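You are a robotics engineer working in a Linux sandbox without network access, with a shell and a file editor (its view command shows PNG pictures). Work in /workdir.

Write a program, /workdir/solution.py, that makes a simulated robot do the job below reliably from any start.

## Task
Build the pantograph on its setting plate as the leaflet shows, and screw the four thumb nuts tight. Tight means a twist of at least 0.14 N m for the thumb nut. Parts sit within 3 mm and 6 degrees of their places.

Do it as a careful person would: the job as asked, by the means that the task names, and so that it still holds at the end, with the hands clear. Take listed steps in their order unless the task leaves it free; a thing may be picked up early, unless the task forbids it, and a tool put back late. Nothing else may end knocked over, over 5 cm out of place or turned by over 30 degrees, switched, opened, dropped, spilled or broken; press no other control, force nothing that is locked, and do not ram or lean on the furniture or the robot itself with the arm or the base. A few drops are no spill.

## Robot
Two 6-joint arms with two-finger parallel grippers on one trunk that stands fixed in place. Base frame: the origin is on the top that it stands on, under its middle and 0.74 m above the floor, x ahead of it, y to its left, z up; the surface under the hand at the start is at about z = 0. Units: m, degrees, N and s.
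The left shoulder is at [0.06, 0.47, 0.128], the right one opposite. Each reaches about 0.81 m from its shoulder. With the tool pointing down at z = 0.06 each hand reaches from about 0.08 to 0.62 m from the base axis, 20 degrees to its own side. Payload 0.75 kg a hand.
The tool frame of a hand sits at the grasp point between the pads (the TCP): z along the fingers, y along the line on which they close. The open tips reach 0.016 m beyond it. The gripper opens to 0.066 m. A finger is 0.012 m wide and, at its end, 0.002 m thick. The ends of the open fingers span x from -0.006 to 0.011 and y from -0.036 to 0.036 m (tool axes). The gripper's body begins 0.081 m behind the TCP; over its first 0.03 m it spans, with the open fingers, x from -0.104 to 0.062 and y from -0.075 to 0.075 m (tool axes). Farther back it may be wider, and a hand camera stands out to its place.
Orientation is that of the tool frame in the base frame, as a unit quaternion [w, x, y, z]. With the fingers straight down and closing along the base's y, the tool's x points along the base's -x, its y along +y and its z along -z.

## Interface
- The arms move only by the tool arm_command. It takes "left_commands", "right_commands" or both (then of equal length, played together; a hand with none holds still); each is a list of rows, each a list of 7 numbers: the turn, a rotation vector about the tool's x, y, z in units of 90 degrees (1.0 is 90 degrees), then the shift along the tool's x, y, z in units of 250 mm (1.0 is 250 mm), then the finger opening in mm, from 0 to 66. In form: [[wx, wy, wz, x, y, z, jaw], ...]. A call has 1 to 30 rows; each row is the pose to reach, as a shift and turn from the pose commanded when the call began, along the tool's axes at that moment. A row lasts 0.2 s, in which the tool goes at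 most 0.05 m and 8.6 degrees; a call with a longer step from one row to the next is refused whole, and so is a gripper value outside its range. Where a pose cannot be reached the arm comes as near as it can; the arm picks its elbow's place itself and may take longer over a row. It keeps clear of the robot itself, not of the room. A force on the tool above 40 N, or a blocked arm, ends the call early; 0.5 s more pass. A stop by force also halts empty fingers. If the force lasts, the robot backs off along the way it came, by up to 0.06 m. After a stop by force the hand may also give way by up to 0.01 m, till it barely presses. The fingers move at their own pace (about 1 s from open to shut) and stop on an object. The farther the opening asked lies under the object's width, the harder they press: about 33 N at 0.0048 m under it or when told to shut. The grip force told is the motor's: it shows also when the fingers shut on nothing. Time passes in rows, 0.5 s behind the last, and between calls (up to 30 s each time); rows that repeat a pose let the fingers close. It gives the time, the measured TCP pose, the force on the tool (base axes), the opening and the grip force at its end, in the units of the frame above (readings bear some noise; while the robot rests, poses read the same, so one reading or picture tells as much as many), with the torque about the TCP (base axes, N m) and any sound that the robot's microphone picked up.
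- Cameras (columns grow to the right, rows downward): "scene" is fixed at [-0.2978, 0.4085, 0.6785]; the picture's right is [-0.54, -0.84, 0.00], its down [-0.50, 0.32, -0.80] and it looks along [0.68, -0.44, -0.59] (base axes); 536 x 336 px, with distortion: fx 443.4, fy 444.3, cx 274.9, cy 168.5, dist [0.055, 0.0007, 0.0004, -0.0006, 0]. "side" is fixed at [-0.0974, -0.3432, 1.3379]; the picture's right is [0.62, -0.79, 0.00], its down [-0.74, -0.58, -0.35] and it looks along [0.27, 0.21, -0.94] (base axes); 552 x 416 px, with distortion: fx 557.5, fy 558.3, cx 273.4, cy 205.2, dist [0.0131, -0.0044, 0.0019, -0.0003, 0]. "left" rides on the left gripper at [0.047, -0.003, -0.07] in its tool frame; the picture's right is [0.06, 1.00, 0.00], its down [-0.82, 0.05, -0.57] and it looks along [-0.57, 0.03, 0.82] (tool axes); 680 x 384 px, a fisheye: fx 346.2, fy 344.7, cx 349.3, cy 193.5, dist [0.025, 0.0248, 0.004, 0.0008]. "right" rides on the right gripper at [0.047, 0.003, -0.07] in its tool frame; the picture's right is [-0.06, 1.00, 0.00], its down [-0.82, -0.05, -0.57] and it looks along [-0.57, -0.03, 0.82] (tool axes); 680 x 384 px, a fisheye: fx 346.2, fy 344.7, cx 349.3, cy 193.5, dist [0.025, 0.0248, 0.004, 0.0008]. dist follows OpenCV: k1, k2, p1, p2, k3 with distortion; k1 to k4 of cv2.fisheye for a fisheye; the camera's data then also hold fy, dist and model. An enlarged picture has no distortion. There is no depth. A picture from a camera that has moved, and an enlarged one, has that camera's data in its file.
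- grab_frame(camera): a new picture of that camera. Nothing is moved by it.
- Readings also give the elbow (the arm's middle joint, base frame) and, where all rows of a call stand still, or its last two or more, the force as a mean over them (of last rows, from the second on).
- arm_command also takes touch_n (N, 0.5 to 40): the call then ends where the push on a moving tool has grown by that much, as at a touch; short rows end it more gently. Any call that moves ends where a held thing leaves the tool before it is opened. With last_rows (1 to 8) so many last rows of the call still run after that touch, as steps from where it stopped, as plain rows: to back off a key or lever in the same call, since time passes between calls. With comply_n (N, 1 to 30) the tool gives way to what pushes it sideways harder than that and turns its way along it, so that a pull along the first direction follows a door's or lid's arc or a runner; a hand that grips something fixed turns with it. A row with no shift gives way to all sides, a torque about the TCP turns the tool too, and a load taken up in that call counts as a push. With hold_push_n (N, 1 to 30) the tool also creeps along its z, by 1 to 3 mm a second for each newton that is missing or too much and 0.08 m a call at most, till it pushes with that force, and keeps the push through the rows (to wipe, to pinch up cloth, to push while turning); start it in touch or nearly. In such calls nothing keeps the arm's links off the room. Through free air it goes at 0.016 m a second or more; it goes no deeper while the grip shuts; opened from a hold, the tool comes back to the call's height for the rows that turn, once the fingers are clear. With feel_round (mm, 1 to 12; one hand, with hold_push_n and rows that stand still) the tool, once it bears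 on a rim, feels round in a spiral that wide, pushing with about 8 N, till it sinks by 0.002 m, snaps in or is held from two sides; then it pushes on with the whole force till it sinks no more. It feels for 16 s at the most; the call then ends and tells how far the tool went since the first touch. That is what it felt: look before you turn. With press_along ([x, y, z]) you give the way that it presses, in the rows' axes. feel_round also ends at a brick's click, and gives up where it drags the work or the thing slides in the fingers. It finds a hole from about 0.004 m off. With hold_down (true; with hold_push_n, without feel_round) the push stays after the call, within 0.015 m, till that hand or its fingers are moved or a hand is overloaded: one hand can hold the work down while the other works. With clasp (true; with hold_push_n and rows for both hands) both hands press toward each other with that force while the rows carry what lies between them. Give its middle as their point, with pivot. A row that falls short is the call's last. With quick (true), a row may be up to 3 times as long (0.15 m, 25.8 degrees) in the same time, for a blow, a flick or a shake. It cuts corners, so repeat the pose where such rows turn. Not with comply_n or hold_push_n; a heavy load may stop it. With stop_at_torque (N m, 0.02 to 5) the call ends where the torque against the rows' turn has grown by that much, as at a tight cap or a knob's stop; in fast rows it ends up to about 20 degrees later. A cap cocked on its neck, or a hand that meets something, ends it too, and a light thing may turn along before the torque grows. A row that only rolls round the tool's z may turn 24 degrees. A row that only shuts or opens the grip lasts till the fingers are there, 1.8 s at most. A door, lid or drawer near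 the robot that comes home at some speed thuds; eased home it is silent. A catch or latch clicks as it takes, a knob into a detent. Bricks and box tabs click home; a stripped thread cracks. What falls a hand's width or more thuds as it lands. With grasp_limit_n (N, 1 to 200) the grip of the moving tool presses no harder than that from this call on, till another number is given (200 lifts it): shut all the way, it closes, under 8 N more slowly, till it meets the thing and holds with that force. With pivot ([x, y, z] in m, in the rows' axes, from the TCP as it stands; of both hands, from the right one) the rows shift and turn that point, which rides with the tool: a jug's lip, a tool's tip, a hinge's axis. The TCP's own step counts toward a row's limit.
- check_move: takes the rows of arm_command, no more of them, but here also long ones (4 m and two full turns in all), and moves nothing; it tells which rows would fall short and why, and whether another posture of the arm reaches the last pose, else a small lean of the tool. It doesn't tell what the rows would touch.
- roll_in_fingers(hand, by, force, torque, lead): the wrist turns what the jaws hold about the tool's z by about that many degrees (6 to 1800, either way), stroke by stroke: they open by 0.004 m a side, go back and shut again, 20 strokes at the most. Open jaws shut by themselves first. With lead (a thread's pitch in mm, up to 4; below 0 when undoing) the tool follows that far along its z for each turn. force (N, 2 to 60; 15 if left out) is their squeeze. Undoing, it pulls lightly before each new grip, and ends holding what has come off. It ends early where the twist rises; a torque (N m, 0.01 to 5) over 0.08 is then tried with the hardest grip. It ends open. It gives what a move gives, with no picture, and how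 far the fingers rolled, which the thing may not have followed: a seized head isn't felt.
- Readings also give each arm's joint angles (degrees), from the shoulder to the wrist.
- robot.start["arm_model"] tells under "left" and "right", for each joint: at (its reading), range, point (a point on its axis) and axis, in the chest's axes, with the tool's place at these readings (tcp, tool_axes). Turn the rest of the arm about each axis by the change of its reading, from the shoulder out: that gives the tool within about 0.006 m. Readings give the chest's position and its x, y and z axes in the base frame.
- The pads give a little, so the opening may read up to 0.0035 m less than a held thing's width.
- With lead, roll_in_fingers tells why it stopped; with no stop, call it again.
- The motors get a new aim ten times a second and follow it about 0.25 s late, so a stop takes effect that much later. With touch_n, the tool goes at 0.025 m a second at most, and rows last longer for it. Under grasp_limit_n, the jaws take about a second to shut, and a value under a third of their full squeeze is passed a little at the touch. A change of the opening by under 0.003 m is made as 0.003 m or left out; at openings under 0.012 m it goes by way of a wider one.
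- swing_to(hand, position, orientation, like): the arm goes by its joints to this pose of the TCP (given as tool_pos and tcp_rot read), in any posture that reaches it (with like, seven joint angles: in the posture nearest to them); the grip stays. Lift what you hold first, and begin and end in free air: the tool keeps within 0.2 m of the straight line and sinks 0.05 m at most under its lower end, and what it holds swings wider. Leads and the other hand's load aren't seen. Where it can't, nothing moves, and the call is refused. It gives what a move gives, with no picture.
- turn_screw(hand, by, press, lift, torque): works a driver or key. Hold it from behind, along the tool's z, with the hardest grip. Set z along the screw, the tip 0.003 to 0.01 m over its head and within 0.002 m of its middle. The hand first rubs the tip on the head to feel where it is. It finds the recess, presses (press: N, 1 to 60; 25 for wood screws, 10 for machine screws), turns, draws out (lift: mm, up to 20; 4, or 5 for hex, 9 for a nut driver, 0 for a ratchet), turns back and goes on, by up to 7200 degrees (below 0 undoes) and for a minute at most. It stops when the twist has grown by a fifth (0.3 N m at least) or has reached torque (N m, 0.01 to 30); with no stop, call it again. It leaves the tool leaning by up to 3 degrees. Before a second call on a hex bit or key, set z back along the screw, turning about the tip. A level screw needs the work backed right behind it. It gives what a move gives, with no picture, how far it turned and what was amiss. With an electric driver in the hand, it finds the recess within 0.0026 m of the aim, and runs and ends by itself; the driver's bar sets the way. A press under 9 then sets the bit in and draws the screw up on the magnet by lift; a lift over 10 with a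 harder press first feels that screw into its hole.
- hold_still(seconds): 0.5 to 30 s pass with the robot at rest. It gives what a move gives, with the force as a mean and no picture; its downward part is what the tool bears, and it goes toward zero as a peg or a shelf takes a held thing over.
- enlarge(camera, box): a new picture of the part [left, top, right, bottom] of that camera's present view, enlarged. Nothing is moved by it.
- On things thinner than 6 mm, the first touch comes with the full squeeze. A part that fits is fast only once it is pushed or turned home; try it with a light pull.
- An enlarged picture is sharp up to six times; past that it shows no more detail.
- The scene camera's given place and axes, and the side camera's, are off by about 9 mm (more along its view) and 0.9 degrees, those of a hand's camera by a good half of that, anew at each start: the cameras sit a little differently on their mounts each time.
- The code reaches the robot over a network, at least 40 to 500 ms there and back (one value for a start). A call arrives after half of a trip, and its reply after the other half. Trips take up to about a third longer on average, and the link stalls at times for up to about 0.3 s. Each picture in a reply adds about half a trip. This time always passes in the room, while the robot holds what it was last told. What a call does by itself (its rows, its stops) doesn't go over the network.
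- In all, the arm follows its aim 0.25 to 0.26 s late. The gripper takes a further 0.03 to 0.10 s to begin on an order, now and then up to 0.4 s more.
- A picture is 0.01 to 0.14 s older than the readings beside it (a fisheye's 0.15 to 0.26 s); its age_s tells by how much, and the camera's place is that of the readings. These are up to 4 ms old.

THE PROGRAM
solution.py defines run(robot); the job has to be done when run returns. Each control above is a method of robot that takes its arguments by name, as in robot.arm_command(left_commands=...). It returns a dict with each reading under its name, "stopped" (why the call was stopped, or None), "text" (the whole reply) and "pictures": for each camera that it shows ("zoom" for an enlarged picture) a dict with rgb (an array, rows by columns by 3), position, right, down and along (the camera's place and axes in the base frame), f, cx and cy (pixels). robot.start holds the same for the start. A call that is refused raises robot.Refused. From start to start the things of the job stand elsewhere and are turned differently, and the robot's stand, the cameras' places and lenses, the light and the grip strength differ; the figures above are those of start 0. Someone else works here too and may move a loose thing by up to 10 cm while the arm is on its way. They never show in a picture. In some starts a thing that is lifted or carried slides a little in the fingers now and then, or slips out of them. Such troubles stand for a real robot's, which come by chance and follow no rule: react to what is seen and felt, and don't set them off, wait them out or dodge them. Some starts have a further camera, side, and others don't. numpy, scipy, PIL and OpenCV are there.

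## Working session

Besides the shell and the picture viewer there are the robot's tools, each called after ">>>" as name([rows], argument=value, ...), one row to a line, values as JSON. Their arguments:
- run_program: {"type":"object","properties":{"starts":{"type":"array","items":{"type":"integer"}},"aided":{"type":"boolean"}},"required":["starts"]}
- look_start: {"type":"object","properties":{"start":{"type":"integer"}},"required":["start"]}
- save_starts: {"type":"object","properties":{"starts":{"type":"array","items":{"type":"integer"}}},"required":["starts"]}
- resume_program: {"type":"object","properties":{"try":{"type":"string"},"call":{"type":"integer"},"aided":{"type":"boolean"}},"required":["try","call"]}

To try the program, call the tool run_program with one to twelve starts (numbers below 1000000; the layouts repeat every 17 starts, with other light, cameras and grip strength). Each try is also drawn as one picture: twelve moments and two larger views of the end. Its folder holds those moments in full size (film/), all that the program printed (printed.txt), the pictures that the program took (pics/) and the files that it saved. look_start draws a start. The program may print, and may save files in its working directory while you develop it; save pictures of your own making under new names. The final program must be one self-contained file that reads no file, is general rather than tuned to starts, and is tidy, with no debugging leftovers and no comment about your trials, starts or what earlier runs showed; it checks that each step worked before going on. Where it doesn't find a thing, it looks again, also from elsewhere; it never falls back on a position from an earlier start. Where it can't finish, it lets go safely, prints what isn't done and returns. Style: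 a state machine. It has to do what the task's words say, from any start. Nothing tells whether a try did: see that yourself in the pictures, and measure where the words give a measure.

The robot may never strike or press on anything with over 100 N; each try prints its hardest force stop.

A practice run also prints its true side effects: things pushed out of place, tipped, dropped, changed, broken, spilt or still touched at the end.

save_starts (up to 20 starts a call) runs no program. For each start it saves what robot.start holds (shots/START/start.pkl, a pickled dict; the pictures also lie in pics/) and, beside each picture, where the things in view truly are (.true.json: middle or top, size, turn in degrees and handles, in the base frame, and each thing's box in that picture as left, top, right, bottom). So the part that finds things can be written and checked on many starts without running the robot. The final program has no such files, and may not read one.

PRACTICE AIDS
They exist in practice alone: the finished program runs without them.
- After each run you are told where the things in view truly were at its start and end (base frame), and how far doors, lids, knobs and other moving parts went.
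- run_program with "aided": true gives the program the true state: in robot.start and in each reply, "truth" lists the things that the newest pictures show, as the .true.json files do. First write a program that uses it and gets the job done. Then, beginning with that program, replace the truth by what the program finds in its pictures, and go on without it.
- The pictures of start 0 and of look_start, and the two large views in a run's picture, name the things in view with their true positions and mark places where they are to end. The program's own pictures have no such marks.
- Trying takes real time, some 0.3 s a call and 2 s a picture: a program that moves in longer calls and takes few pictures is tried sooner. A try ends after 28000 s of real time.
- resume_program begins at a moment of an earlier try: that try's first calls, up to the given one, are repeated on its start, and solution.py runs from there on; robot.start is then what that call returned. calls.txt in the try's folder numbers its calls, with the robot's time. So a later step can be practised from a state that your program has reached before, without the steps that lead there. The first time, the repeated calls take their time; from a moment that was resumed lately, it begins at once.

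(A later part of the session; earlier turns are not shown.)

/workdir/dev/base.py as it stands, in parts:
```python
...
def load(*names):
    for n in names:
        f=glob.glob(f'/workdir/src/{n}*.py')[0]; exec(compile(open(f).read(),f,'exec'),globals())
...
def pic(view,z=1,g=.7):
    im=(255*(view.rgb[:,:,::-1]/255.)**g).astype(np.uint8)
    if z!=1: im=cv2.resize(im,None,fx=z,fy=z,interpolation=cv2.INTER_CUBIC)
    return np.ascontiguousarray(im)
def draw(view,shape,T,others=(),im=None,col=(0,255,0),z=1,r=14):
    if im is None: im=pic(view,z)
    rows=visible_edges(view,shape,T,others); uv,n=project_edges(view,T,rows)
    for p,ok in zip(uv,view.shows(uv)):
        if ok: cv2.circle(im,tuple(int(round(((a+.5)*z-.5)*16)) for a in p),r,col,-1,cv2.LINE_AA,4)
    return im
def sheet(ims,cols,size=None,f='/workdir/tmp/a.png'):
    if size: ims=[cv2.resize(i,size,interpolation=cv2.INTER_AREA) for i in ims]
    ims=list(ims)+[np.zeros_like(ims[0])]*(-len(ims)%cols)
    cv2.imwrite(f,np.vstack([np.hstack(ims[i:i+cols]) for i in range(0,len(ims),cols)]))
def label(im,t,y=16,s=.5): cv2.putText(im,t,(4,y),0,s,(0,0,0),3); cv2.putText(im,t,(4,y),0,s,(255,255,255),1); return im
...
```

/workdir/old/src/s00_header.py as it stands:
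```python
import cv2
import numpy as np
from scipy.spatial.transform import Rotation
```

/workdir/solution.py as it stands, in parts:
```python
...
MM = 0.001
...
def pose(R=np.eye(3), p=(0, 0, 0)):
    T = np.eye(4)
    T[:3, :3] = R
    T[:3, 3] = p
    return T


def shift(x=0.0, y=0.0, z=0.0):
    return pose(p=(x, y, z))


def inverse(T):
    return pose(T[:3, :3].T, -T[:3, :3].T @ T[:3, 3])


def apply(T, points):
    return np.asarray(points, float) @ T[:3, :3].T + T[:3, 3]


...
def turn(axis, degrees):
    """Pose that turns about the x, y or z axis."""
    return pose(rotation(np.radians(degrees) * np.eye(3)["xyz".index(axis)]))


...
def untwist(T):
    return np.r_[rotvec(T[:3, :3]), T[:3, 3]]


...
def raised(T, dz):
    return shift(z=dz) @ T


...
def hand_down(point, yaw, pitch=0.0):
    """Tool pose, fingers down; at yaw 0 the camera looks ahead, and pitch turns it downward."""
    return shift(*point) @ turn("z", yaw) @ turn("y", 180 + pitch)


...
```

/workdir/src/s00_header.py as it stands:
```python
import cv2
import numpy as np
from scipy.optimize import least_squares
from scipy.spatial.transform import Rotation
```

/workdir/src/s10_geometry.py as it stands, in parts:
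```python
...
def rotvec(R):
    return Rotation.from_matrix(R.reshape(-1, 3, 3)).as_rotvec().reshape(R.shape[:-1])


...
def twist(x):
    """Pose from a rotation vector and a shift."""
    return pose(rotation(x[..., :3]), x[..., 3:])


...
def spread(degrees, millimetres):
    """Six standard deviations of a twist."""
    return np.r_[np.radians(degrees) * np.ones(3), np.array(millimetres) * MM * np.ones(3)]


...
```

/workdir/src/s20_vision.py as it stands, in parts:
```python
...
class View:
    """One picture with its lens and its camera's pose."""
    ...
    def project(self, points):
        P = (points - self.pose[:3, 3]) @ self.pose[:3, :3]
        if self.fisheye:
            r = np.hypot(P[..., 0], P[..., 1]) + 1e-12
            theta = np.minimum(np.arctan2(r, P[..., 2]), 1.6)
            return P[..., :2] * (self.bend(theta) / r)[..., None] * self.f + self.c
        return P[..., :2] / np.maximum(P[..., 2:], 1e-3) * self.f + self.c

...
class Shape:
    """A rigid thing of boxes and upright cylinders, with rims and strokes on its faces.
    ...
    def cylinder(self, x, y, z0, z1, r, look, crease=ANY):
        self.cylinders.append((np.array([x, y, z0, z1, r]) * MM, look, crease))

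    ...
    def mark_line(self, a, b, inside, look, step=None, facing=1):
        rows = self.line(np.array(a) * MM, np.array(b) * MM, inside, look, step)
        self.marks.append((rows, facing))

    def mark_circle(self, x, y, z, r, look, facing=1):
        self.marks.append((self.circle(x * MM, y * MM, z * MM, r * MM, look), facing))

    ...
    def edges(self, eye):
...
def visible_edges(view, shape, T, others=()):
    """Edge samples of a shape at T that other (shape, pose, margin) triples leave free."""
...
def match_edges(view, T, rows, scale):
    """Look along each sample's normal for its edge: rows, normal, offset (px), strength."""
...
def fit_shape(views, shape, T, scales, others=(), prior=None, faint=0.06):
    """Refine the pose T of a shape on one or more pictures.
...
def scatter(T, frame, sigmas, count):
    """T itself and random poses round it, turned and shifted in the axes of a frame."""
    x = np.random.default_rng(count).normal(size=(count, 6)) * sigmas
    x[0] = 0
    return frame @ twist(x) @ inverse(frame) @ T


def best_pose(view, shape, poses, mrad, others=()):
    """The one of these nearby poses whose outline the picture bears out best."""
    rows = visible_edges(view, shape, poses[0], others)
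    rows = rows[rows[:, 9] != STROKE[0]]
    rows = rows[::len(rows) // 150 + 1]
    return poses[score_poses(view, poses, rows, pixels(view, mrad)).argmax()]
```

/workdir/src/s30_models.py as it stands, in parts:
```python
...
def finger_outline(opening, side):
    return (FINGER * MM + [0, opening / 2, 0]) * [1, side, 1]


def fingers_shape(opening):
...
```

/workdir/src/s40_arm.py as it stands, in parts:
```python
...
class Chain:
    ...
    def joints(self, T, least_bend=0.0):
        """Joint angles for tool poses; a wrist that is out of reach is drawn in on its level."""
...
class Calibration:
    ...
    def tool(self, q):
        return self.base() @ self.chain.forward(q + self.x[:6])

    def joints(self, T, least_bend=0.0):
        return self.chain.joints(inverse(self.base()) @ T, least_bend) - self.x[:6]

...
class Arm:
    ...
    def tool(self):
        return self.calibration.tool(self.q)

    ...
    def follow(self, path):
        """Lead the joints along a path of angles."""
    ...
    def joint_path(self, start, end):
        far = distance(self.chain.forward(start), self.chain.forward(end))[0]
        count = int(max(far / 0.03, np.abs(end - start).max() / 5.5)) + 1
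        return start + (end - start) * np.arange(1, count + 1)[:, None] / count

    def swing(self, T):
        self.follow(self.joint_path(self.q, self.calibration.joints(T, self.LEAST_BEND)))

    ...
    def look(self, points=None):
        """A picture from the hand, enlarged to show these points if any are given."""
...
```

View /workdir/tmp/a.png

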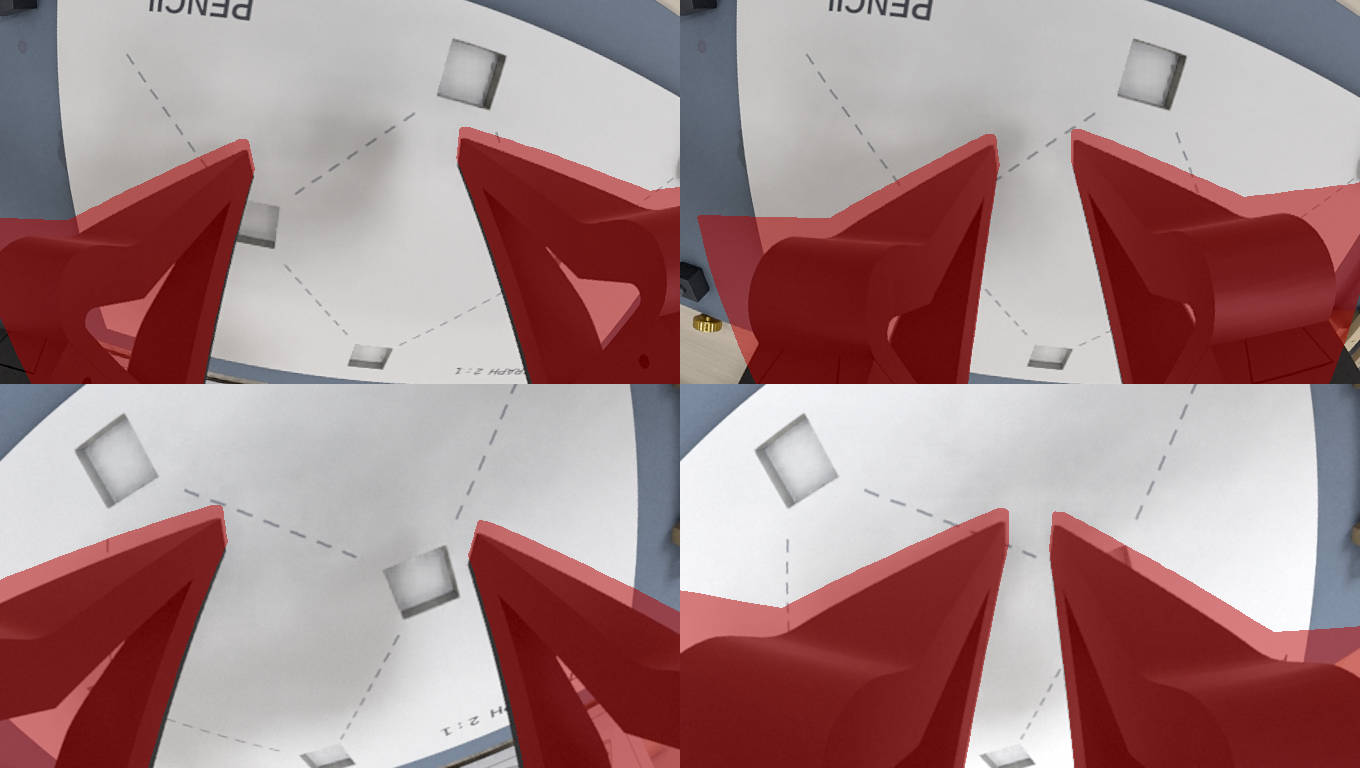

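```bash
cd /workdir
cat > src/s45_calibrate.py <<'E'
# ---------------------------------------------------------------- finding the plate

# Tool places (x, y toward the arm's own side, z) with yaw, pitch and sway for calibrating an arm.
TOUR = ((-0.07, 0.04, 0.24, 0, 15, 0), (-0.12, 0.06, 0.11, -10, -12, 0),
        (-0.05, 0.23, 0.15, -80, -20, 0), (-0.03, 0.07, 0.13, -55, 25, 22),
        (0.03, 0.05, 0.13, -150, 15, 0), (-0.03, 0.02, 0.12, -70, 10, -22),
        (-0.02, 0.0, 0.15, 70, 15, 0), (-0.01, 0.04, 0.065, -20, 10, 0))


def tour_pose(arm, x, y, z, yaw, pitch, sway):
    side = 1 if arm.name == "left" else -1
    return hand_down((x, side * y, z), side * yaw, pitch, side * sway)


def sight_plate(arm, view, others=()):
    """Fit the plate in a picture and, if it is borne out, calibrate the arm further by it."""
    known = len(arm.calibration.sightings["plate"])
    starts = [np.eye(4)]
    if known == 0:
        starts = [best_pose(view, PLATE, scatter(shift(x, y), shift(x, y), spread((2, 2, 9), (30, 35, 8)), 2000), 30)
                  for x in (-0.05, 0.05) for y in (-0.08, 0.0, 0.08)]
    fits = []
    for T in starts:
        if known < 4:
            T = best_pose(view, PLATE, scatter(T, view.pose, spread(2.5, 8), 2000), 20)
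            T = best_pose(view, PLATE, scatter(T, view.pose, spread(1.0, 4), 1000), 10)
        fits.append(fit_shape([view], PLATE, T, (12, 12, 8, 6, 4, 3, 2, 2), others))
    fit = max(fits, key=lambda fit: fit.support * fit.count)
    if fit.support < 0.65 or fit.count < 60:
        return False
    arm.calibration.add("plate", arm.q, view, fit)
    return True


def sight_fingers(arm):
    """Fit the open fingers, seen against the plate, to learn how the camera sits to them."""
    shape = fingers_shape(arm.width)
    corners = np.vstack([finger_outline(arm.width + 0.016, side)[1:6] for side in (-1, 1)])
    view = arm.look(apply(arm.tool, corners))
    view.hidden[:] = 0
    T = best_pose(view, shape, scatter(arm.tool, arm.tool, spread(0.5, 2.5), 2000), 10)
    fit = fit_shape([view], shape, T, (8, 6, 4, 3, 2, 2), prior=(T, np.eye(4), spread(1.5, 5)))
    if fit.support > 0.7:
        arm.calibration.add("fingers", arm.q, view, fit)
    return fit.support > 0.7
E
cat > dev/common.py <<'E'
import pickle, time
np.set_printoptions(precision=2, suppress=True, linewidth=200)
def park(arm):
    s = 1 if arm.name == 'left' else -1
    arm.follow(arm.joint_path(arm.q, arm.chain.joints(hand_down((0.30, s * 0.50, 0.25), 0))))
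def calibrate(arm, verbose=False):
    for stop in TOUR:
        arm.swing(tour_pose(arm, *stop)); before = arm.tool
        ok = sight_plate(arm, arm.look()); e = untwist(inverse(before) @ arm.tool)
        if verbose: print(arm.name, ok, np.degrees(e[:3]), e[3:] * 1e3, 'lag', arm.chain.joints(arm.aim) - arm.q, 'miss', (arm.tool[:3,3]-tour_pose(arm,*stop)[:3,3])*1e3)
    x = arm.calibration.x.copy(); ok = sight_fingers(arm); d = arm.calibration.x - x
    print(arm.name, 'fingers', ok, len(arm.calibration.sightings['plate']), arm.calibration.x[:6], 'mount change', np.degrees(d[6:9]), arm.calibration.given_mount[:3,:3] @ d[9:12] * 1e3)
def aim_at(point, far, yaw, pitch, sway=0, angle=20):
    T = hand_down((0, 0, 0), yaw, pitch, sway); a = np.radians(angle)
    return pose(T[:3, :3], np.array(point) - apply(T, np.array([.048, 0, -.07]) + far * np.array([-np.sin(a), 0, np.cos(a)])))
def hop(arm, T, z=0.1):
    if arm.tool[2, 3] < z - .015: arm.swing(raised(arm.tool, z - arm.tool[2, 3]))
    if T[2, 3] < z - .015: arm.swing(raised(T, z - T[2, 3]))
    arm.swing(T)
def ball(p, r): return np.array(p) + r * np.vstack([np.eye(3), -np.eye(3)])
def strip(v): v.blurred = {}; return dict(v.__dict__)
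E
cat > dev/m3.py <<'E'
def run(robot):
    t0=time.time(); arms = {n: Arm(robot, n) for n in ('left', 'right')}; log = []
    for a in arms.values(): park(a)
    W = inverse(shift(0.366, -0.044, 0.017) @ turn('z', 7))
    def shot(a, tag, p, far, yaw, pitch, r, angle=20):
        T = aim_at(p, far, yaw, pitch, 0, angle); hop(a, T); v = a.look(ball(p, r)); log.append((tag, strip(v)))
        print(tag, a.q, (a.tool[:3,3]-T[:3,3])*1e3, T[:3,3]*1e3, 'lag', a.chain.joints(a.aim) - a.q)
    a = arms['right']; calibrate(a, True); print(time.time()-t0)
    for yaw, pitch in ((20, 15), (80, -20), (-20, -20), (30, -40)):
        shot(a, 'pocket', (0, -.075, 0), .135, yaw, pitch, .02, 25)
    p = apply(W, (.298, -.264, .028))
    for yaw, pitch in ((20, 15), (100, -10), (0, -45), (60, -45)): shot(a, 'post', p, .135, yaw, pitch, .025, 25)
    p = apply(W, (.264, -.321, .015))
    for yaw, pitch in ((20, 15), (100, -10), (10, -40), (60, -42)): shot(a, 'nut', p, .15, yaw, pitch, .02, 25)
    hop(a, raised(a.tool, .1)); park(a)
    a = arms['left']; calibrate(a, True)
    for yaw, pitch in ((-20, 15), (-130, -10), (-30, -45), (-80, -45)): shot(a, 'pivot', (-.08385, .15, .012), .135, yaw, pitch, .02, 25)
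    p = apply(W, (.321, .235, .038)) + [.1125, 0, 0]
    for yaw, pitch in ((0, 15), (-90, 0), (-30, -25), (-90, -40)): shot(a, 'pencil', p, .16, yaw, pitch, .035, 22)
    p = apply(W, (.328, .284, .038))
    for yaw, pitch in ((0, 20), (-90, 0), (-30, -25)): shot(a, 'hole', p, .14, yaw, pitch, .025)
    for yaw, pitch in ((0, 15), (-90, 10), (-40, -10), (90, 15)): shot(a, 'bars', p, .27, yaw, pitch, .14)
    for y, z, yaw in ((.15, .15, -30), (.25, .2, -60), (.0, .12, 0)):
        hop(a, hand_down((0, y, z), yaw, -30)); log.append(('leaflet', strip(a.look())))
    pickle.dump(log, open('log.pkl', 'wb')); print(time.time()-t0, robot.hold_still(seconds=.5)['time_s'])
E
cat > build.sh <<'E'
#!/bin/bash
# usage: build.sh [dev_main ...]   (no argument: the final program)
cd /workdir
{ cat src/s00_header.py; for p in $(ls src/s[1-8]*.py); do printf '\n\n'; cat $p; done
  if [ $# = 0 ]; then printf '\n\n'; cat src/s90_*.py; else for m in "$@"; do printf '\n\n'; cat $m; done; fi; } > solution.py
python3 -m py_compile solution.py
E
./build.sh dev/common.py dev/m3.py
```

```text
(no output)
```

>>> run_program(starts=[0])

```text
start 0: the program ran to its end; ended at 317 s after 179 calls; force stops 0; side effects: none; picture: runs/009_start0/film.png
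truly, at the start (base frame, m): long bar middle [0.328, 0.284, 0.035], turned 7.0 degrees; short bar middle [0.339, 0.19, 0.035], turned 7.0 degrees; pencil bar middle [0.321, 0.235, 0.043], turned 7.0 degrees; short bar middle [0.322, 0.332, 0.035], turned 7.0 degrees; joint post middle [0.221, -0.201, 0.024], turned -130.0 degrees; joint post middle [0.497, -0.295, 0.028], turned 8.0 degrees; joint post middle [0.353, -0.448, 0.028], turned 46.0 degrees; joint post middle [0.298, -0.264, 0.028], turned -164.0 degrees; thumb nut middle [0.306, -0.433, 0.015], turned -64.0 degrees; thumb nut middle [0.264, -0.321, 0.015], turned -24.0 degrees; thumb nut middle [0.455, -0.33, 0.015], turned 84.0 degrees; thumb nut middle [0.554, -0.3, 0.011], turned 155.0 degrees; setting plate middle [0.366, -0.044, 0.026], turned -83.0 degrees; pantograph board middle [0.366, -0.044, 0.016], turned -83.0 degrees; pantograph leaflet middle [0.631, -0.028, 0.133], turned -83.0 degrees
truly, at the end (base frame, m): long bar middle [0.328, 0.284, 0.035], turned 7.0 degrees; short bar middle [0.339, 0.19, 0.035], turned 7.0 degrees; pencil bar middle [0.321, 0.235, 0.043], turned 7.0 degrees; short bar middle [0.322, 0.332, 0.035], turned 7.0 degrees; joint post middle [0.221, -0.201, 0.024], turned -130.0 degrees; joint post middle [0.497, -0.295, 0.028], turned 8.0 degrees; joint post middle [0.353, -0.448, 0.028], turned 46.0 degrees; joint post middle [0.344, -0.319, 0.028], turned -162.0 degrees; thumb nut middle [0.306, -0.433, 0.015], turned -64.0 degrees; thumb nut middle [0.264, -0.321, 0.015], turned -24.0 degrees; thumb nut middle [0.455, -0.33, 0.015], turned 84.0 degrees; thumb nut middle [0.554, -0.3, 0.01], turned 155.0 degrees; setting plate middle [0.366, -0.044, 0.026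], turned -83.0 degrees; pantograph board middle [0.366, -0.044, 0.016], turned -83.0 degrees; pantograph leaflet middle [0.631, -0.028, 0.133], turned -83.0 degrees
.25  0.51  2.92 -4.61] miss [-15.35  34.54   0.35]
left True [ 0.03 -0.    0.01] [-0.02  0.   -0.1 ] lag [-1.34  0.91 -6.03  2.98  2.79 -3.93] miss [ 0.93  5.93 -1.08]
left True [-0.03 -0.03  0.02] [ 0.07 -0.13 -0.26] lag [-0.81  1.72 -4.51  1.85  3.02 -2.9 ] miss [ 1.62 -0.5   3.56]
left fingers True 8 [-0.4   0.79 -0.36  4.6   0.18 -2.69] mount change [ 0.01 -0.07  0.12] [ 0.14 -0.1  -1.03]
pivot [-52.98 -54.92  74.05 -16.39  81.13 -32.89] [ 3.85  2.27 -0.17] [-79.34 148.36  64.91] lag [-1.35  0.18 -1.11  1.72  0.92 -4.49]
pivot [-50.9  -65.34  90.71 -18.42  60.89  82.7 ] [ 4.03  1.96 -1.68] [-72.28 163.79  61.98] lag [-1.91 -0.26 -0.86  3.25  0.68 -6.14]
pivot [ -79.42  -74.59  121.7    69.64   35.42 -114.9 ] [ 3.56  1.9  -1.9 ] [-121.45  171.71   42.62] lag [-2.04  1.23 -2.78 -4.88  5.05  3.78]
pivot [ -46.3   -79.2   129.9  -104.26   21.7   121.94] [ 4.47  1.58 -3.52] [-91.39 192.76  42.62] lag [-3.87 -2.02 -0.17  2.45 -6.58 -6.01]
pencil [-23.29 -49.56  60.69 -14.63  91.67 -25.44] [  9.05  -3.44 -11.26] [110.58 282.4   99.77] lag [-1.02 -3.13  1.26  2.16  0.26 -3.83]
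pencil [-25.61 -61.35  78.28  -7.74  72.6   62.05] [  9.03  -2.17 -12.12] [101.84 294.34  99.35] lag [-1.85 -3.96  0.85  3.24  1.17 -4.63]
pencil [-28.5  -79.89 109.99  -5.69  34.68  -1.71] [  9.4   -1.35 -10.82] [ 63.79 304.37  86.96] lag [-3.04 -3.94  0.6   7.83  1.88 -9.68]
pencil [ -2.74 -66.36 101.05 -54.98  59.57 112.4 ] [10.84 -3.09 -5.45] [101.84 341.91  73.35] lag [-0.98 -5.23  2.87  2.19 -2.51 -3.78]
hole [-22.36 -65.1   88.73 -16.68  82.6  -21.8 ] [11.34 -0.76 -2.96] [ 23.42 330.19  78.8 ] lag [-1.75 -3.07  1.33  1.65  0.43 -4.91]
hole [-29.51 -79.19 104.67  -7.9   62.81  58.81] [10.83  0.02 -3.84] [  2.26 330.07  82.56] lag [-2.97 -2.53  0.3   3.39  1.73 -6.68]
hole [-32.74 -95.24 128.77  -2.97  31.22  -7.49] [  9.17   0.2  -11.43] [-20.18 343.14  76.84] lag [ -4.94  -2.63  -0.38   9.78   3.77 -13.48]
bars [-24.01 -75.38  77.68 -14.99 100.23 -27.62] [ 11.94   4.29 -10.98] [  6.97 330.19 209.93] lag [-2.63 -1.98 -1.08  1.52  1.38 -5.45]
bars [-31.54 -81.99  84.32   0.42  92.98  55.38] [ 13.23   6.47 -10.06] [  2.26 341.96 209.63] lag [-3.81 -2.24 -0.94  2.36  2.49 -5.56]
bars [ -26.24 -105.41  109.81   -9.05   75.12   11.21] [ 11.95   7.26 -10.27] [-55.64 378.76 194.23] lag [-6.41 -2.28 -1.4   4.35  2.17 -9.3 ]
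bars [ -20.06  -89.57   94.35  -21.06   79.05 -111.1 ] [ 11.77   5.4  -12.54] [  2.26 334.9  209.93] lag [-3.82 -2.45 -1.38  3.39  0.82 -6.97]
165.67776036262512 317.4
```

```bash
cd /workdir; head -42 runs/009_start0/printed.txt; head -30 runs/009_start0/calls.txt
```

```text
right True [-4.21 -1.54  4.68] [34.81 62.13  1.68] lag [-0.02 -0.86 -0.48  0.09  0.01  0.1 ] miss [-34.79  63.37   5.06]
right True [ 1.21  0.16 -0.76] [  3.89 -11.96   3.54] lag [ 0.24 -1.98  0.3  -0.52 -0.63  0.06] miss [ -1.12 -12.35  -5.27]
right True [ 0.29  0.03 -0.18] [-6.98 -2.78  4.4 ] lag [-0.39 -1.44 -0.13  0.75  0.37 -0.73] miss [ 3.91  7.5  -2.38]
right True [ 0.13 -0.09 -0.01] [-1.33  1.17  1.83] lag [ 0.11 -0.44 -1.23 -0.34  0.62  0.31] miss [-0.14  0.85 -4.96]
right True [ 0.03 -0.15 -0.01] [-0.26 -0.26  0.15] lag [-0.09 -2.48 -0.01  0.06 -0.32 -0.27] miss [-0.69  0.56 -5.61]
right True [ 0.02 -0.03 -0.02] [ 0.12 -0.16  0.52] lag [-0.09 -0.73 -0.7   0.38  0.18  0.16] miss [ 0.41 -0.2  -2.59]
right True [-0.02  0.04 -0.01] [-0.15 -0.27 -0.07] lag [ 0.23 -2.42  0.03 -0.1  -0.33  0.25] miss [ 0.73 -1.08 -4.78]
right True [ 0.03 -0.04 -0.01] [ 0.1   0.01 -0.17] lag [-0.04 -0.74 -0.51 -0.07  0.05 -0.24] miss [-0.15  0.89 -1.1 ]
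right fingers True 8 [-0.67  0.2  -0.39 -0.75 -2.15 -1.68] mount change [ 0.    0.04 -0.09] [ 0.02 -0.21 -0.31]
30.60064387321472
pocket [ 44.89 -39.07  50.19   5.39  95.93  20.2 ] [ 0.15 -0.67 -1.57] [  4.51 -73.36  52.91] lag [ 0.24 -0.7   0.06 -0.24 -0.31 -0.39]
pocket [ 38.66 -61.22  90.03  19.9   52.13 -57.13] [-0.05 -0.25 -1.89] [  -4.59 -101.01   46.1 ] lag [ 0.02 -0.75  0.28  0.15 -0.64 -0.08]
pocket [ 57.76 -56.23  82.09 -21.1   62.46  83.29] [ 0.31 -1.15 -1.55] [-24.82 -65.97  46.1 ] lag [ 0.33 -0.65  0.21 -0.53 -0.54  0.48]
pocket [ 52.92 -70.65 115.5  -56.6   15.26  71.25] [ 0.81 -0.38 -2.28] [-35.15 -95.29  34.28] lag [-0.02 -0.7   0.26 -0.38 -0.69  0.08]
post [ 37.97 -68.91  96.32   3.52  79.82  12.04] [ 0.23  0.82 -0.75] [ -89.79 -208.43   63.91] lag [-0.15 -0.5   0.07  0.14 -0.11 -0.03]
post [ 30.73 -81.27 112.24  11.9   59.82 -80.11] [-0.69 -0.38 -1.13] [ -91.18 -227.81   60.98] lag [-0.06 -0.41 -0.06  0.2  -0.29  0.  ]
post [ 70.85 -89.22 139.67 -69.85  44.78 122.64] [ 0.65 -0.04  0.11] [-137.72 -210.07   41.62] lag [ 0.3  -0.23  0.27 -0.74 -0.23  0.37]
post [  11.92  -92.63  143.04   76.68   38.12 -116.51] [ 1.46 -0.36 -0.95] [-116.01 -247.68   41.62] lag [-0.09 -0.52  0.27  0.4   0.05 -0.03]
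nut [ 33.7  -79.83 110.14   2.12  77.2    8.72] [ 0.95 -0.4  -0.07] [-132.93 -261.75   65.68] lag [ 0.01 -0.47  0.2   0.34 -0.32 -0.64]
nut [ 21.58 -91.68 123.53  12.06  60.43 -89.46] [-0.67 -0.3  -1.02] [-130.38 -288.71   60.27] lag [-0.09 -0.33 -0.1   0.26 -0.19  0.04]
nut [  68.84 -113.51  154.6   -56.33   39.4    97.7 ] [0.03 0.71 0.09] [-188.36 -271.91   38.62] lag [ 0.24 -0.24  0.25 -0.75 -0.14  0.51]
nut [ -10.34 -101.96  149.82   59.35   51.   -118.4 ] [-0.26 -1.7  -1.18] [-162.78 -310.63   36.71] lag [ 0.2  -0.22  0.01  0.65 -0.01  0.04]
left True [-3.17 -4.27  2.86] [12.5  52.13 19.98] lag [ 0.12 -1.03 -0.21 -0.18 -0.3  -0.17] miss [-17.74  51.34 -18.02]
left True [ 0.72  0.67 -0.83] [-6.02 -2.34 -5.4 ] lag [-0.21 -2.27  0.04  0.49 -0.52 -0.51] miss [ 4.4  -2.08  2.73]
left True [0.26 0.69 0.11] [ 1.03 -4.61  0.87] lag [ 0.24 -1.51  0.02 -0.36 -0.32  0.34] miss [-5.12 -0.01 -1.26]
left True [-0.02  0.09 -0.04] [-0.76 -0.69  0.34] lag [-0.86  4.55 -9.83  1.87  6.56 -1.9 ] miss [-9.36 42.57 -1.74]
left True [-0.07  0.01 -0.04] [ 0.38 -0.28 -0.54] lag [ -0.8    4.44 -10.03   2.51   6.43  -1.01] miss [1.55 3.03 0.16]
left True [-0.    0.06 -0.  ] [0.01 0.15 0.06] lag [-0.66  2.25 -6.25  0.51  2.92 -4.61] miss [-15.35  34.54   0.35]
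left True [ 0.03 -0.    0.01] [-0.02  0.   -0.1 ] lag [-1.34  0.91 -6.03  2.98  2.79 -3.93] miss [ 0.93  5.93 -1.08]
left True [-0.03 -0.03  0.02] [ 0.07 -0.13 -0.26] lag [-0.81  1.72 -4.51  1.85  3.02 -2.9 ] miss [ 1.62 -0.5   3.56]
left fingers True 8 [-0.4   0.79 -0.36  4.6   0.18 -2.69] mount change [ 0.01 -0.07  0.12] [ 0.14 -0.1  -1.03]
pivot [-52.98 -54.92  74.05 -16.39  81.13 -32.89] [ 3.85  2.27 -0.17] [-79.34 148.36  64.91] lag [-1.35  0.18 -1.11  1.72  0.92 -4.49]
pivot [-50.9  -65.34  90.71 -18.42  60.89  82.7 ] [ 4.03  1.96 -1.68] [-72.28 163.79  61.98] lag [-1.91 -0.26 -0.86  3.25  0.68 -6.14]
pivot [ -79.42  -74.59  121.7    69.64   35.42 -114.9 ] [ 3.56  1.9  -1.9 ] [-121.45  171.71   42.62] lag [-2.04  1.23 -2.78 -4.88  5.05  3.78]
pivot [ -46.3   -79.2   129.9  -104.26   21.7   121.94] [ 4.47  1.58 -3.52] [-91.39 192.76  42.62] lag [-3.87 -2.02 -0.17  2.45 -6.58 -6.01]
pencil [-23.29 -49.56  60.69 -14.63  91.67 -25.44] [  9.05  -3.44 -11.26] [110.58 282.4   99.77] lag [-1.02 -3.13  1.26  2.16  0.26 -3.83]
pencil [-25.61 -61.35  78.28  -7.74  72.6   62.05] [  9.03  -2.17 -12.12] [101.84 294.34  99.35] lag [-1.85 -3.96  0.85  3.24  1.17 -4.63]
pencil [-28.5  -79.89 109.99  -5.69  34.68  -1.71] [  9.4   -1.35 -10.82] [ 63.79 304.37  86.96] lag [-3.04 -3.94  0.6   7.83  1.88 -9.68]
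pencil [ -2.74 -66.36 101.05 -54.98  59.57 112.4 ] [10.84 -3.09 -5.45] [101.84 341.91  73.35] lag [-0.98 -5.23  2.87  2.19 -2.51 -3.78]
hole [-22.36 -65.1   88.73 -16.68  82.6  -21.8 ] [11.34 -0.76 -2.96] [ 23.42 330.19  78.8 ] lag [-1.75 -3.07  1.33  1.65  0.43 -4.91]
hole [-29.51 -79.19 104.67  -7.9   62.81  58.81] [10.83  0.02 -3.84] [  2.26 330.07  82.56] lag [-2.97 -2.53  0.3   3.39  1.73 -6.68]
hole [-32.74 -95.24 128.77  -2.97  31.22  -7.49] [  9.17   0.2  -11.43] [-20.18 343.14  76.84] lag [ -4.94  -2.63  -0.38   9.78   3.77 -13.48]
1 3.4 s arm_command
2 6.2 s arm_command
3 10.0 s arm_command
4 10.7 s arm_command
5 10.8 s grab_frame
6 16.9 s arm_command
7 17.0 s grab_frame
8 21.2 s arm_command
9 23.2 s arm_command
10 23.3 s grab_frame
11 27.1 s arm_command
12 27.1 s grab_frame
13 31.2 s arm_command
14 32.6 s arm_command
15 32.7 s grab_frame
16 36.6 s arm_command
17 36.7 s grab_frame
18 40.6 s arm_command
19 43.4 s arm_command
20 43.4 s grab_frame
21 47.3 s arm_command
22 48.3 s arm_command
23 48.4 s grab_frame
24 48.5 s enlarge
25 50.0 s arm_command
26 51.2 s arm_command
27 52.3 s arm_command
28 52.4 s enlarge
29 53.6 s arm_command
30 57.2 s arm_command
```

```bash
cd /workdir; cat >> dev/base.py <<'E'
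def unstrip(d):
    v=View.__new__(View); v.__dict__.update(d); v.blurred={}; return v
E
cd dev; python3 - <<'E'
from base import *
L=[(t,unstrip(v)) for t,v in pickle.load(open('../runs/009_start0/log.pkl','rb'))]
sheet([label(cv2.resize(pic(v,g=.6),(300,300),interpolation=cv2.INTER_AREA),f'{i} {t}') for i,(t,v) in enumerate(L)],6,(260,260))
E
```

```text
(no output)
```

View /workdir/tmp/a.png

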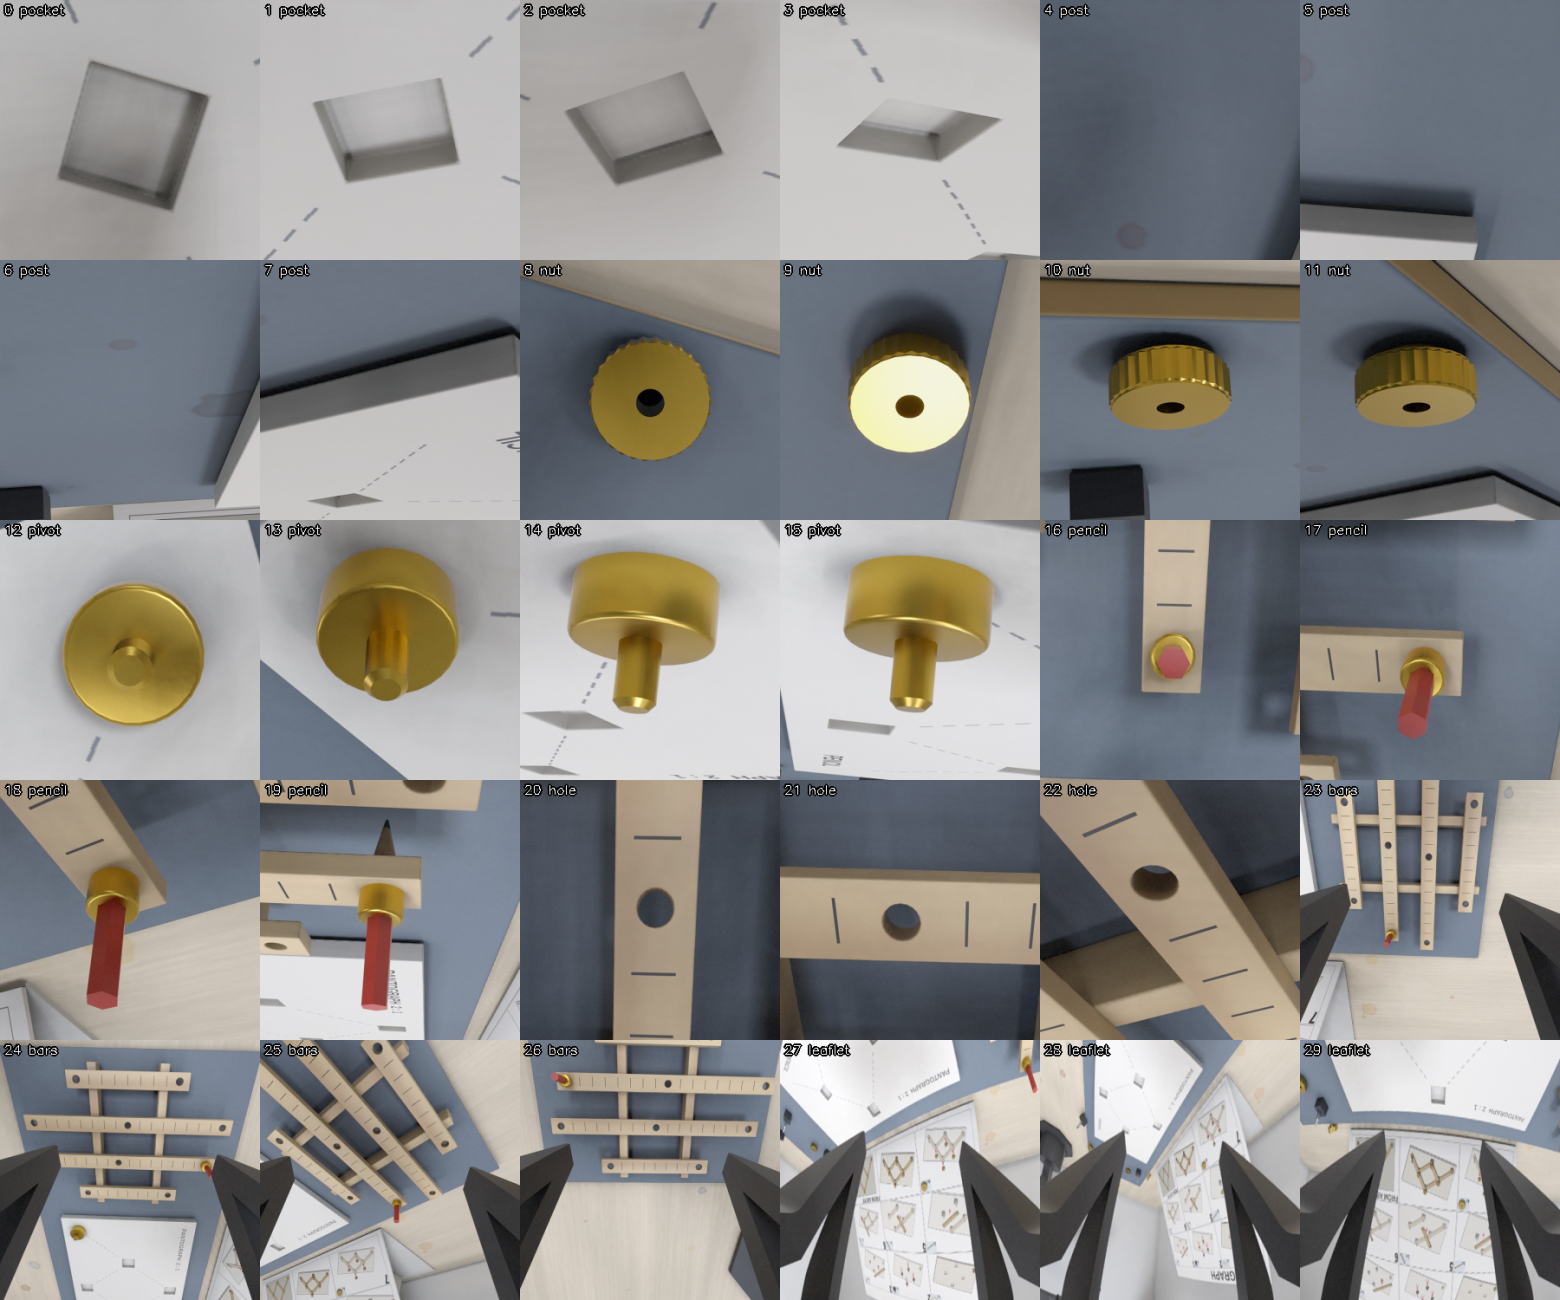

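```bash
cd /workdir/dev; cat > dims.py <<'E'
from base import *
def fit_dims(make,p,views,T,scales=(4,3,2,1.5,1,1,1),sig=None,psig=spread(3,3),csig=.3*MM,others=()):
    """shared pose + per-view camera shift + dims"""
    p=np.array(p,float); p0=p.copy(); n=len(p); N=len(views); views=[copy.copy(v) for v in views]; acc=np.zeros(6+3*N)
    for sc in scales:
        Js=[];rs=[];ws=[]
        for k,v in enumerate(views):
            S=make(p); rows=visible_edges(v,S,T,others); rows,nn,o,st=match_edges(v,T,rows,sc)
            uv=v.project(apply(T,rows[:,:3])); J=np.zeros((len(rows),n+6+3*N))
            for i in range(6): J[:,n+i]=((v.project(apply(T@twist(np.eye(6)[i]*1e-6),rows[:,:3]))-uv)*nn).sum(1)/1e-6
            for i in range(3): J[:,n+6+3*k+i]=((v.project(apply(T,rows[:,:3])-np.eye(3)[i]*1e-6)-uv)*nn).sum(1)/1e-6
            for i in range(n):
                r2=make(p+np.eye(n)[i]*1e-3).edges(apply(inverse(T),v.pose[:3,3]))
                d=np.linalg.norm(rows[:,None,:6]-r2[None,:,:6],axis=2); j=d.argmin(1); ok=d.min(1)<2e-3
                J[:,i]=np.where(ok,((v.project(apply(T,r2[j,:3]))-uv)*nn).sum(1)/1e-3,0)
            Js.append(J);rs.append(o);ws.append(np.clip(st/.06-.7,0,1))
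        J=np.vstack(Js);r=np.concatenate(rs);w=np.concatenate(ws); x=np.zeros(J.shape[1])
        pr=np.r_[1/np.array(sig if sig is not None else [2.]*n)**2,psig**-2,np.full(3*N,csig**-2)]
        for width in(3,2,1,.7,.5):
            W=w/(1+((r-J@x)/(width*sc))**2)**2/sc**2; H=J.T@(J*W[:,None])+np.diag(pr); x=np.linalg.solve(H,J.T@(W*r)+pr*np.r_[p0-p,-acc])
        p=p+x[:n]; acc+=x[n:]; T=T@twist(x[n:n+6])
        for k,v in enumerate(views): v.pose=shift(*x[n+6+3*k:n+9+3*k])@v.pose
    print('dims',p,'+-',np.sqrt(np.diag(np.linalg.inv(H)))[:n],'medres %.2f'%np.median(abs(r-J@x)),'pos',T[:3,3]*1e3,'rot',np.degrees(rotvec(T[:3,:3])),'cams',acc[6:]*1e3)
    return p,T,views
E
cat > a2.py <<'E'
from dims import *
L=[(t,unstrip(v)) for t,v in pickle.load(open('../runs/009_start0/log.pkl','rb'))]
V=lambda tag:[v for t,v in L if t==tag]
ims=[]
def pocket(p):
    s=Shape(1*MM); w=p[0]
    for dx,dy in((1,0),(-1,0),(0,1),(0,-1)):
        c=np.array([dx*w,dy*w,0]); t=np.array([-dy,dx,0])*10
        s.mark_line(c-t,c+t,(-dx,-dy,0),DARKER); s.mark_line(c-t-[0,0,p[1]],c+t-[0,0,p[1]],(-dx,-dy,0),LIGHTER)
        lo=np.minimum(c*1.02+np.array([-dy,dx,0])*40,c*3-np.array([-dy,dx,0])*40); hi=np.maximum(c*1.02+np.array([-dy,dx,0])*40,c*3-np.array([-dy,dx,0])*40); lo[2]=-10;hi[2]=0
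        s.box(lo,hi,None,None)
    return s
def nut(p):
    s=Shape(1*MM); s.cylinder(0,0,p[0],p[1],p[2],YELLOWER,None); s.mark_circle(0,0,p[1]+p[5],p[3],DARKER); s.cylinders[-1]; s.mark_circle(0,0,p[1]+p[5],p[4],ANY); return s
def pivot(p):
    s=Shape(1*MM); s.cylinder(0,0,0,p[0],p[1],YELLOWER,None); s.cylinder(0,0,p[0],p[2],p[3],ANY,None); s.cylinder(0,0,p[2],p[4],p[5],ANY,ANY); return s
def hole(p):
    s=Shape(1*MM); s.box((-120,-p[0],-p[1]),(120,p[0],0),LIGHTER); s.mark_circle(0,0,0,p[2],DARKER)
    for x in(-p[3],p[3]): s.mark_line((x,-4,0),(x,4,0),(1,0,0),STROKE)
    return s
W=inverse(shift(0.366,-0.044,0.017)@turn('z',7))
for tag,make,p,T,ps in(('pocket',pocket,[11.6,6],shift(0,-.075),spread(.1,.3)),('nut',nut,[3.3,10.5,12,2.8,11.5,.5],W@shift(.264,-.321,.009),spread((.3,.3,.1),(2,2,.1))),('pivot',pivot,[10,11,23.5,3.2,25,2.2],shift(-.08385,.15),spread(.1,(.5,.5,.1))),('hole',hole,[9,7,4.2,16],W@shift(.328,.284,.038)@turn('z',7),spread(.5,1))):
    p,T,vs=fit_dims(make,p,V(tag),T,psig=ps,scales=(8,6,4,3,2,2,1.5,1.5))
    ims+=[draw(v,make(p),T,r=20) for v in vs]
sheet(ims,4,(380,380))
E
python3 a2.py
```

```text
dims [11.51  7.09] +- [0.02 0.05] medres 0.56 pos [ -0.01 -75.     0.41] rot [ 0.08 -0.04  0.  ] cams [ 0.06 -0.06  0.23  0.16 -0.15 -0.33 -0.21  0.03 -0.08  0.01  0.19 -0.23]
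dims [ 1.06  9.08 12.19  2.92 12.14  0.01] +- [0.26 0.25 0.03 0.02 0.02 0.03] medres 0.47 pos [-134.03 -263.09   -8.01] rot [ 0.17 -0.18 -7.  ] cams [ 0.25 -0.55  0.14  0.22  0.21  0.38  0.08 -0.13 -0.13 -0.57  0.48 -0.31]
dims [ 9.88 11.87 22.05  3.5  23.87  2.42] +- [0.04 0.02 0.08 0.01 0.08 0.04] medres 0.65 pos [-83.77 149.81   0.09] rot [ 0.05 -0.02  0.  ] cams [-0.1  -0.65  0.3   0.05  0.35 -0.01  0.03  0.36 -0.61 -0.    0.   -0.5 ]
dims [ 8.74  0.01  4.2  16.  ] +- [0.04 0.04 2.   2.  ] medres 0.17 pos [  2.26 331.57  20.  ] rot [-0.22  0.09  0.05] cams [-0.    0.1   0.05 -0.    0.07  0.03  0.   -0.29  0.01]
```

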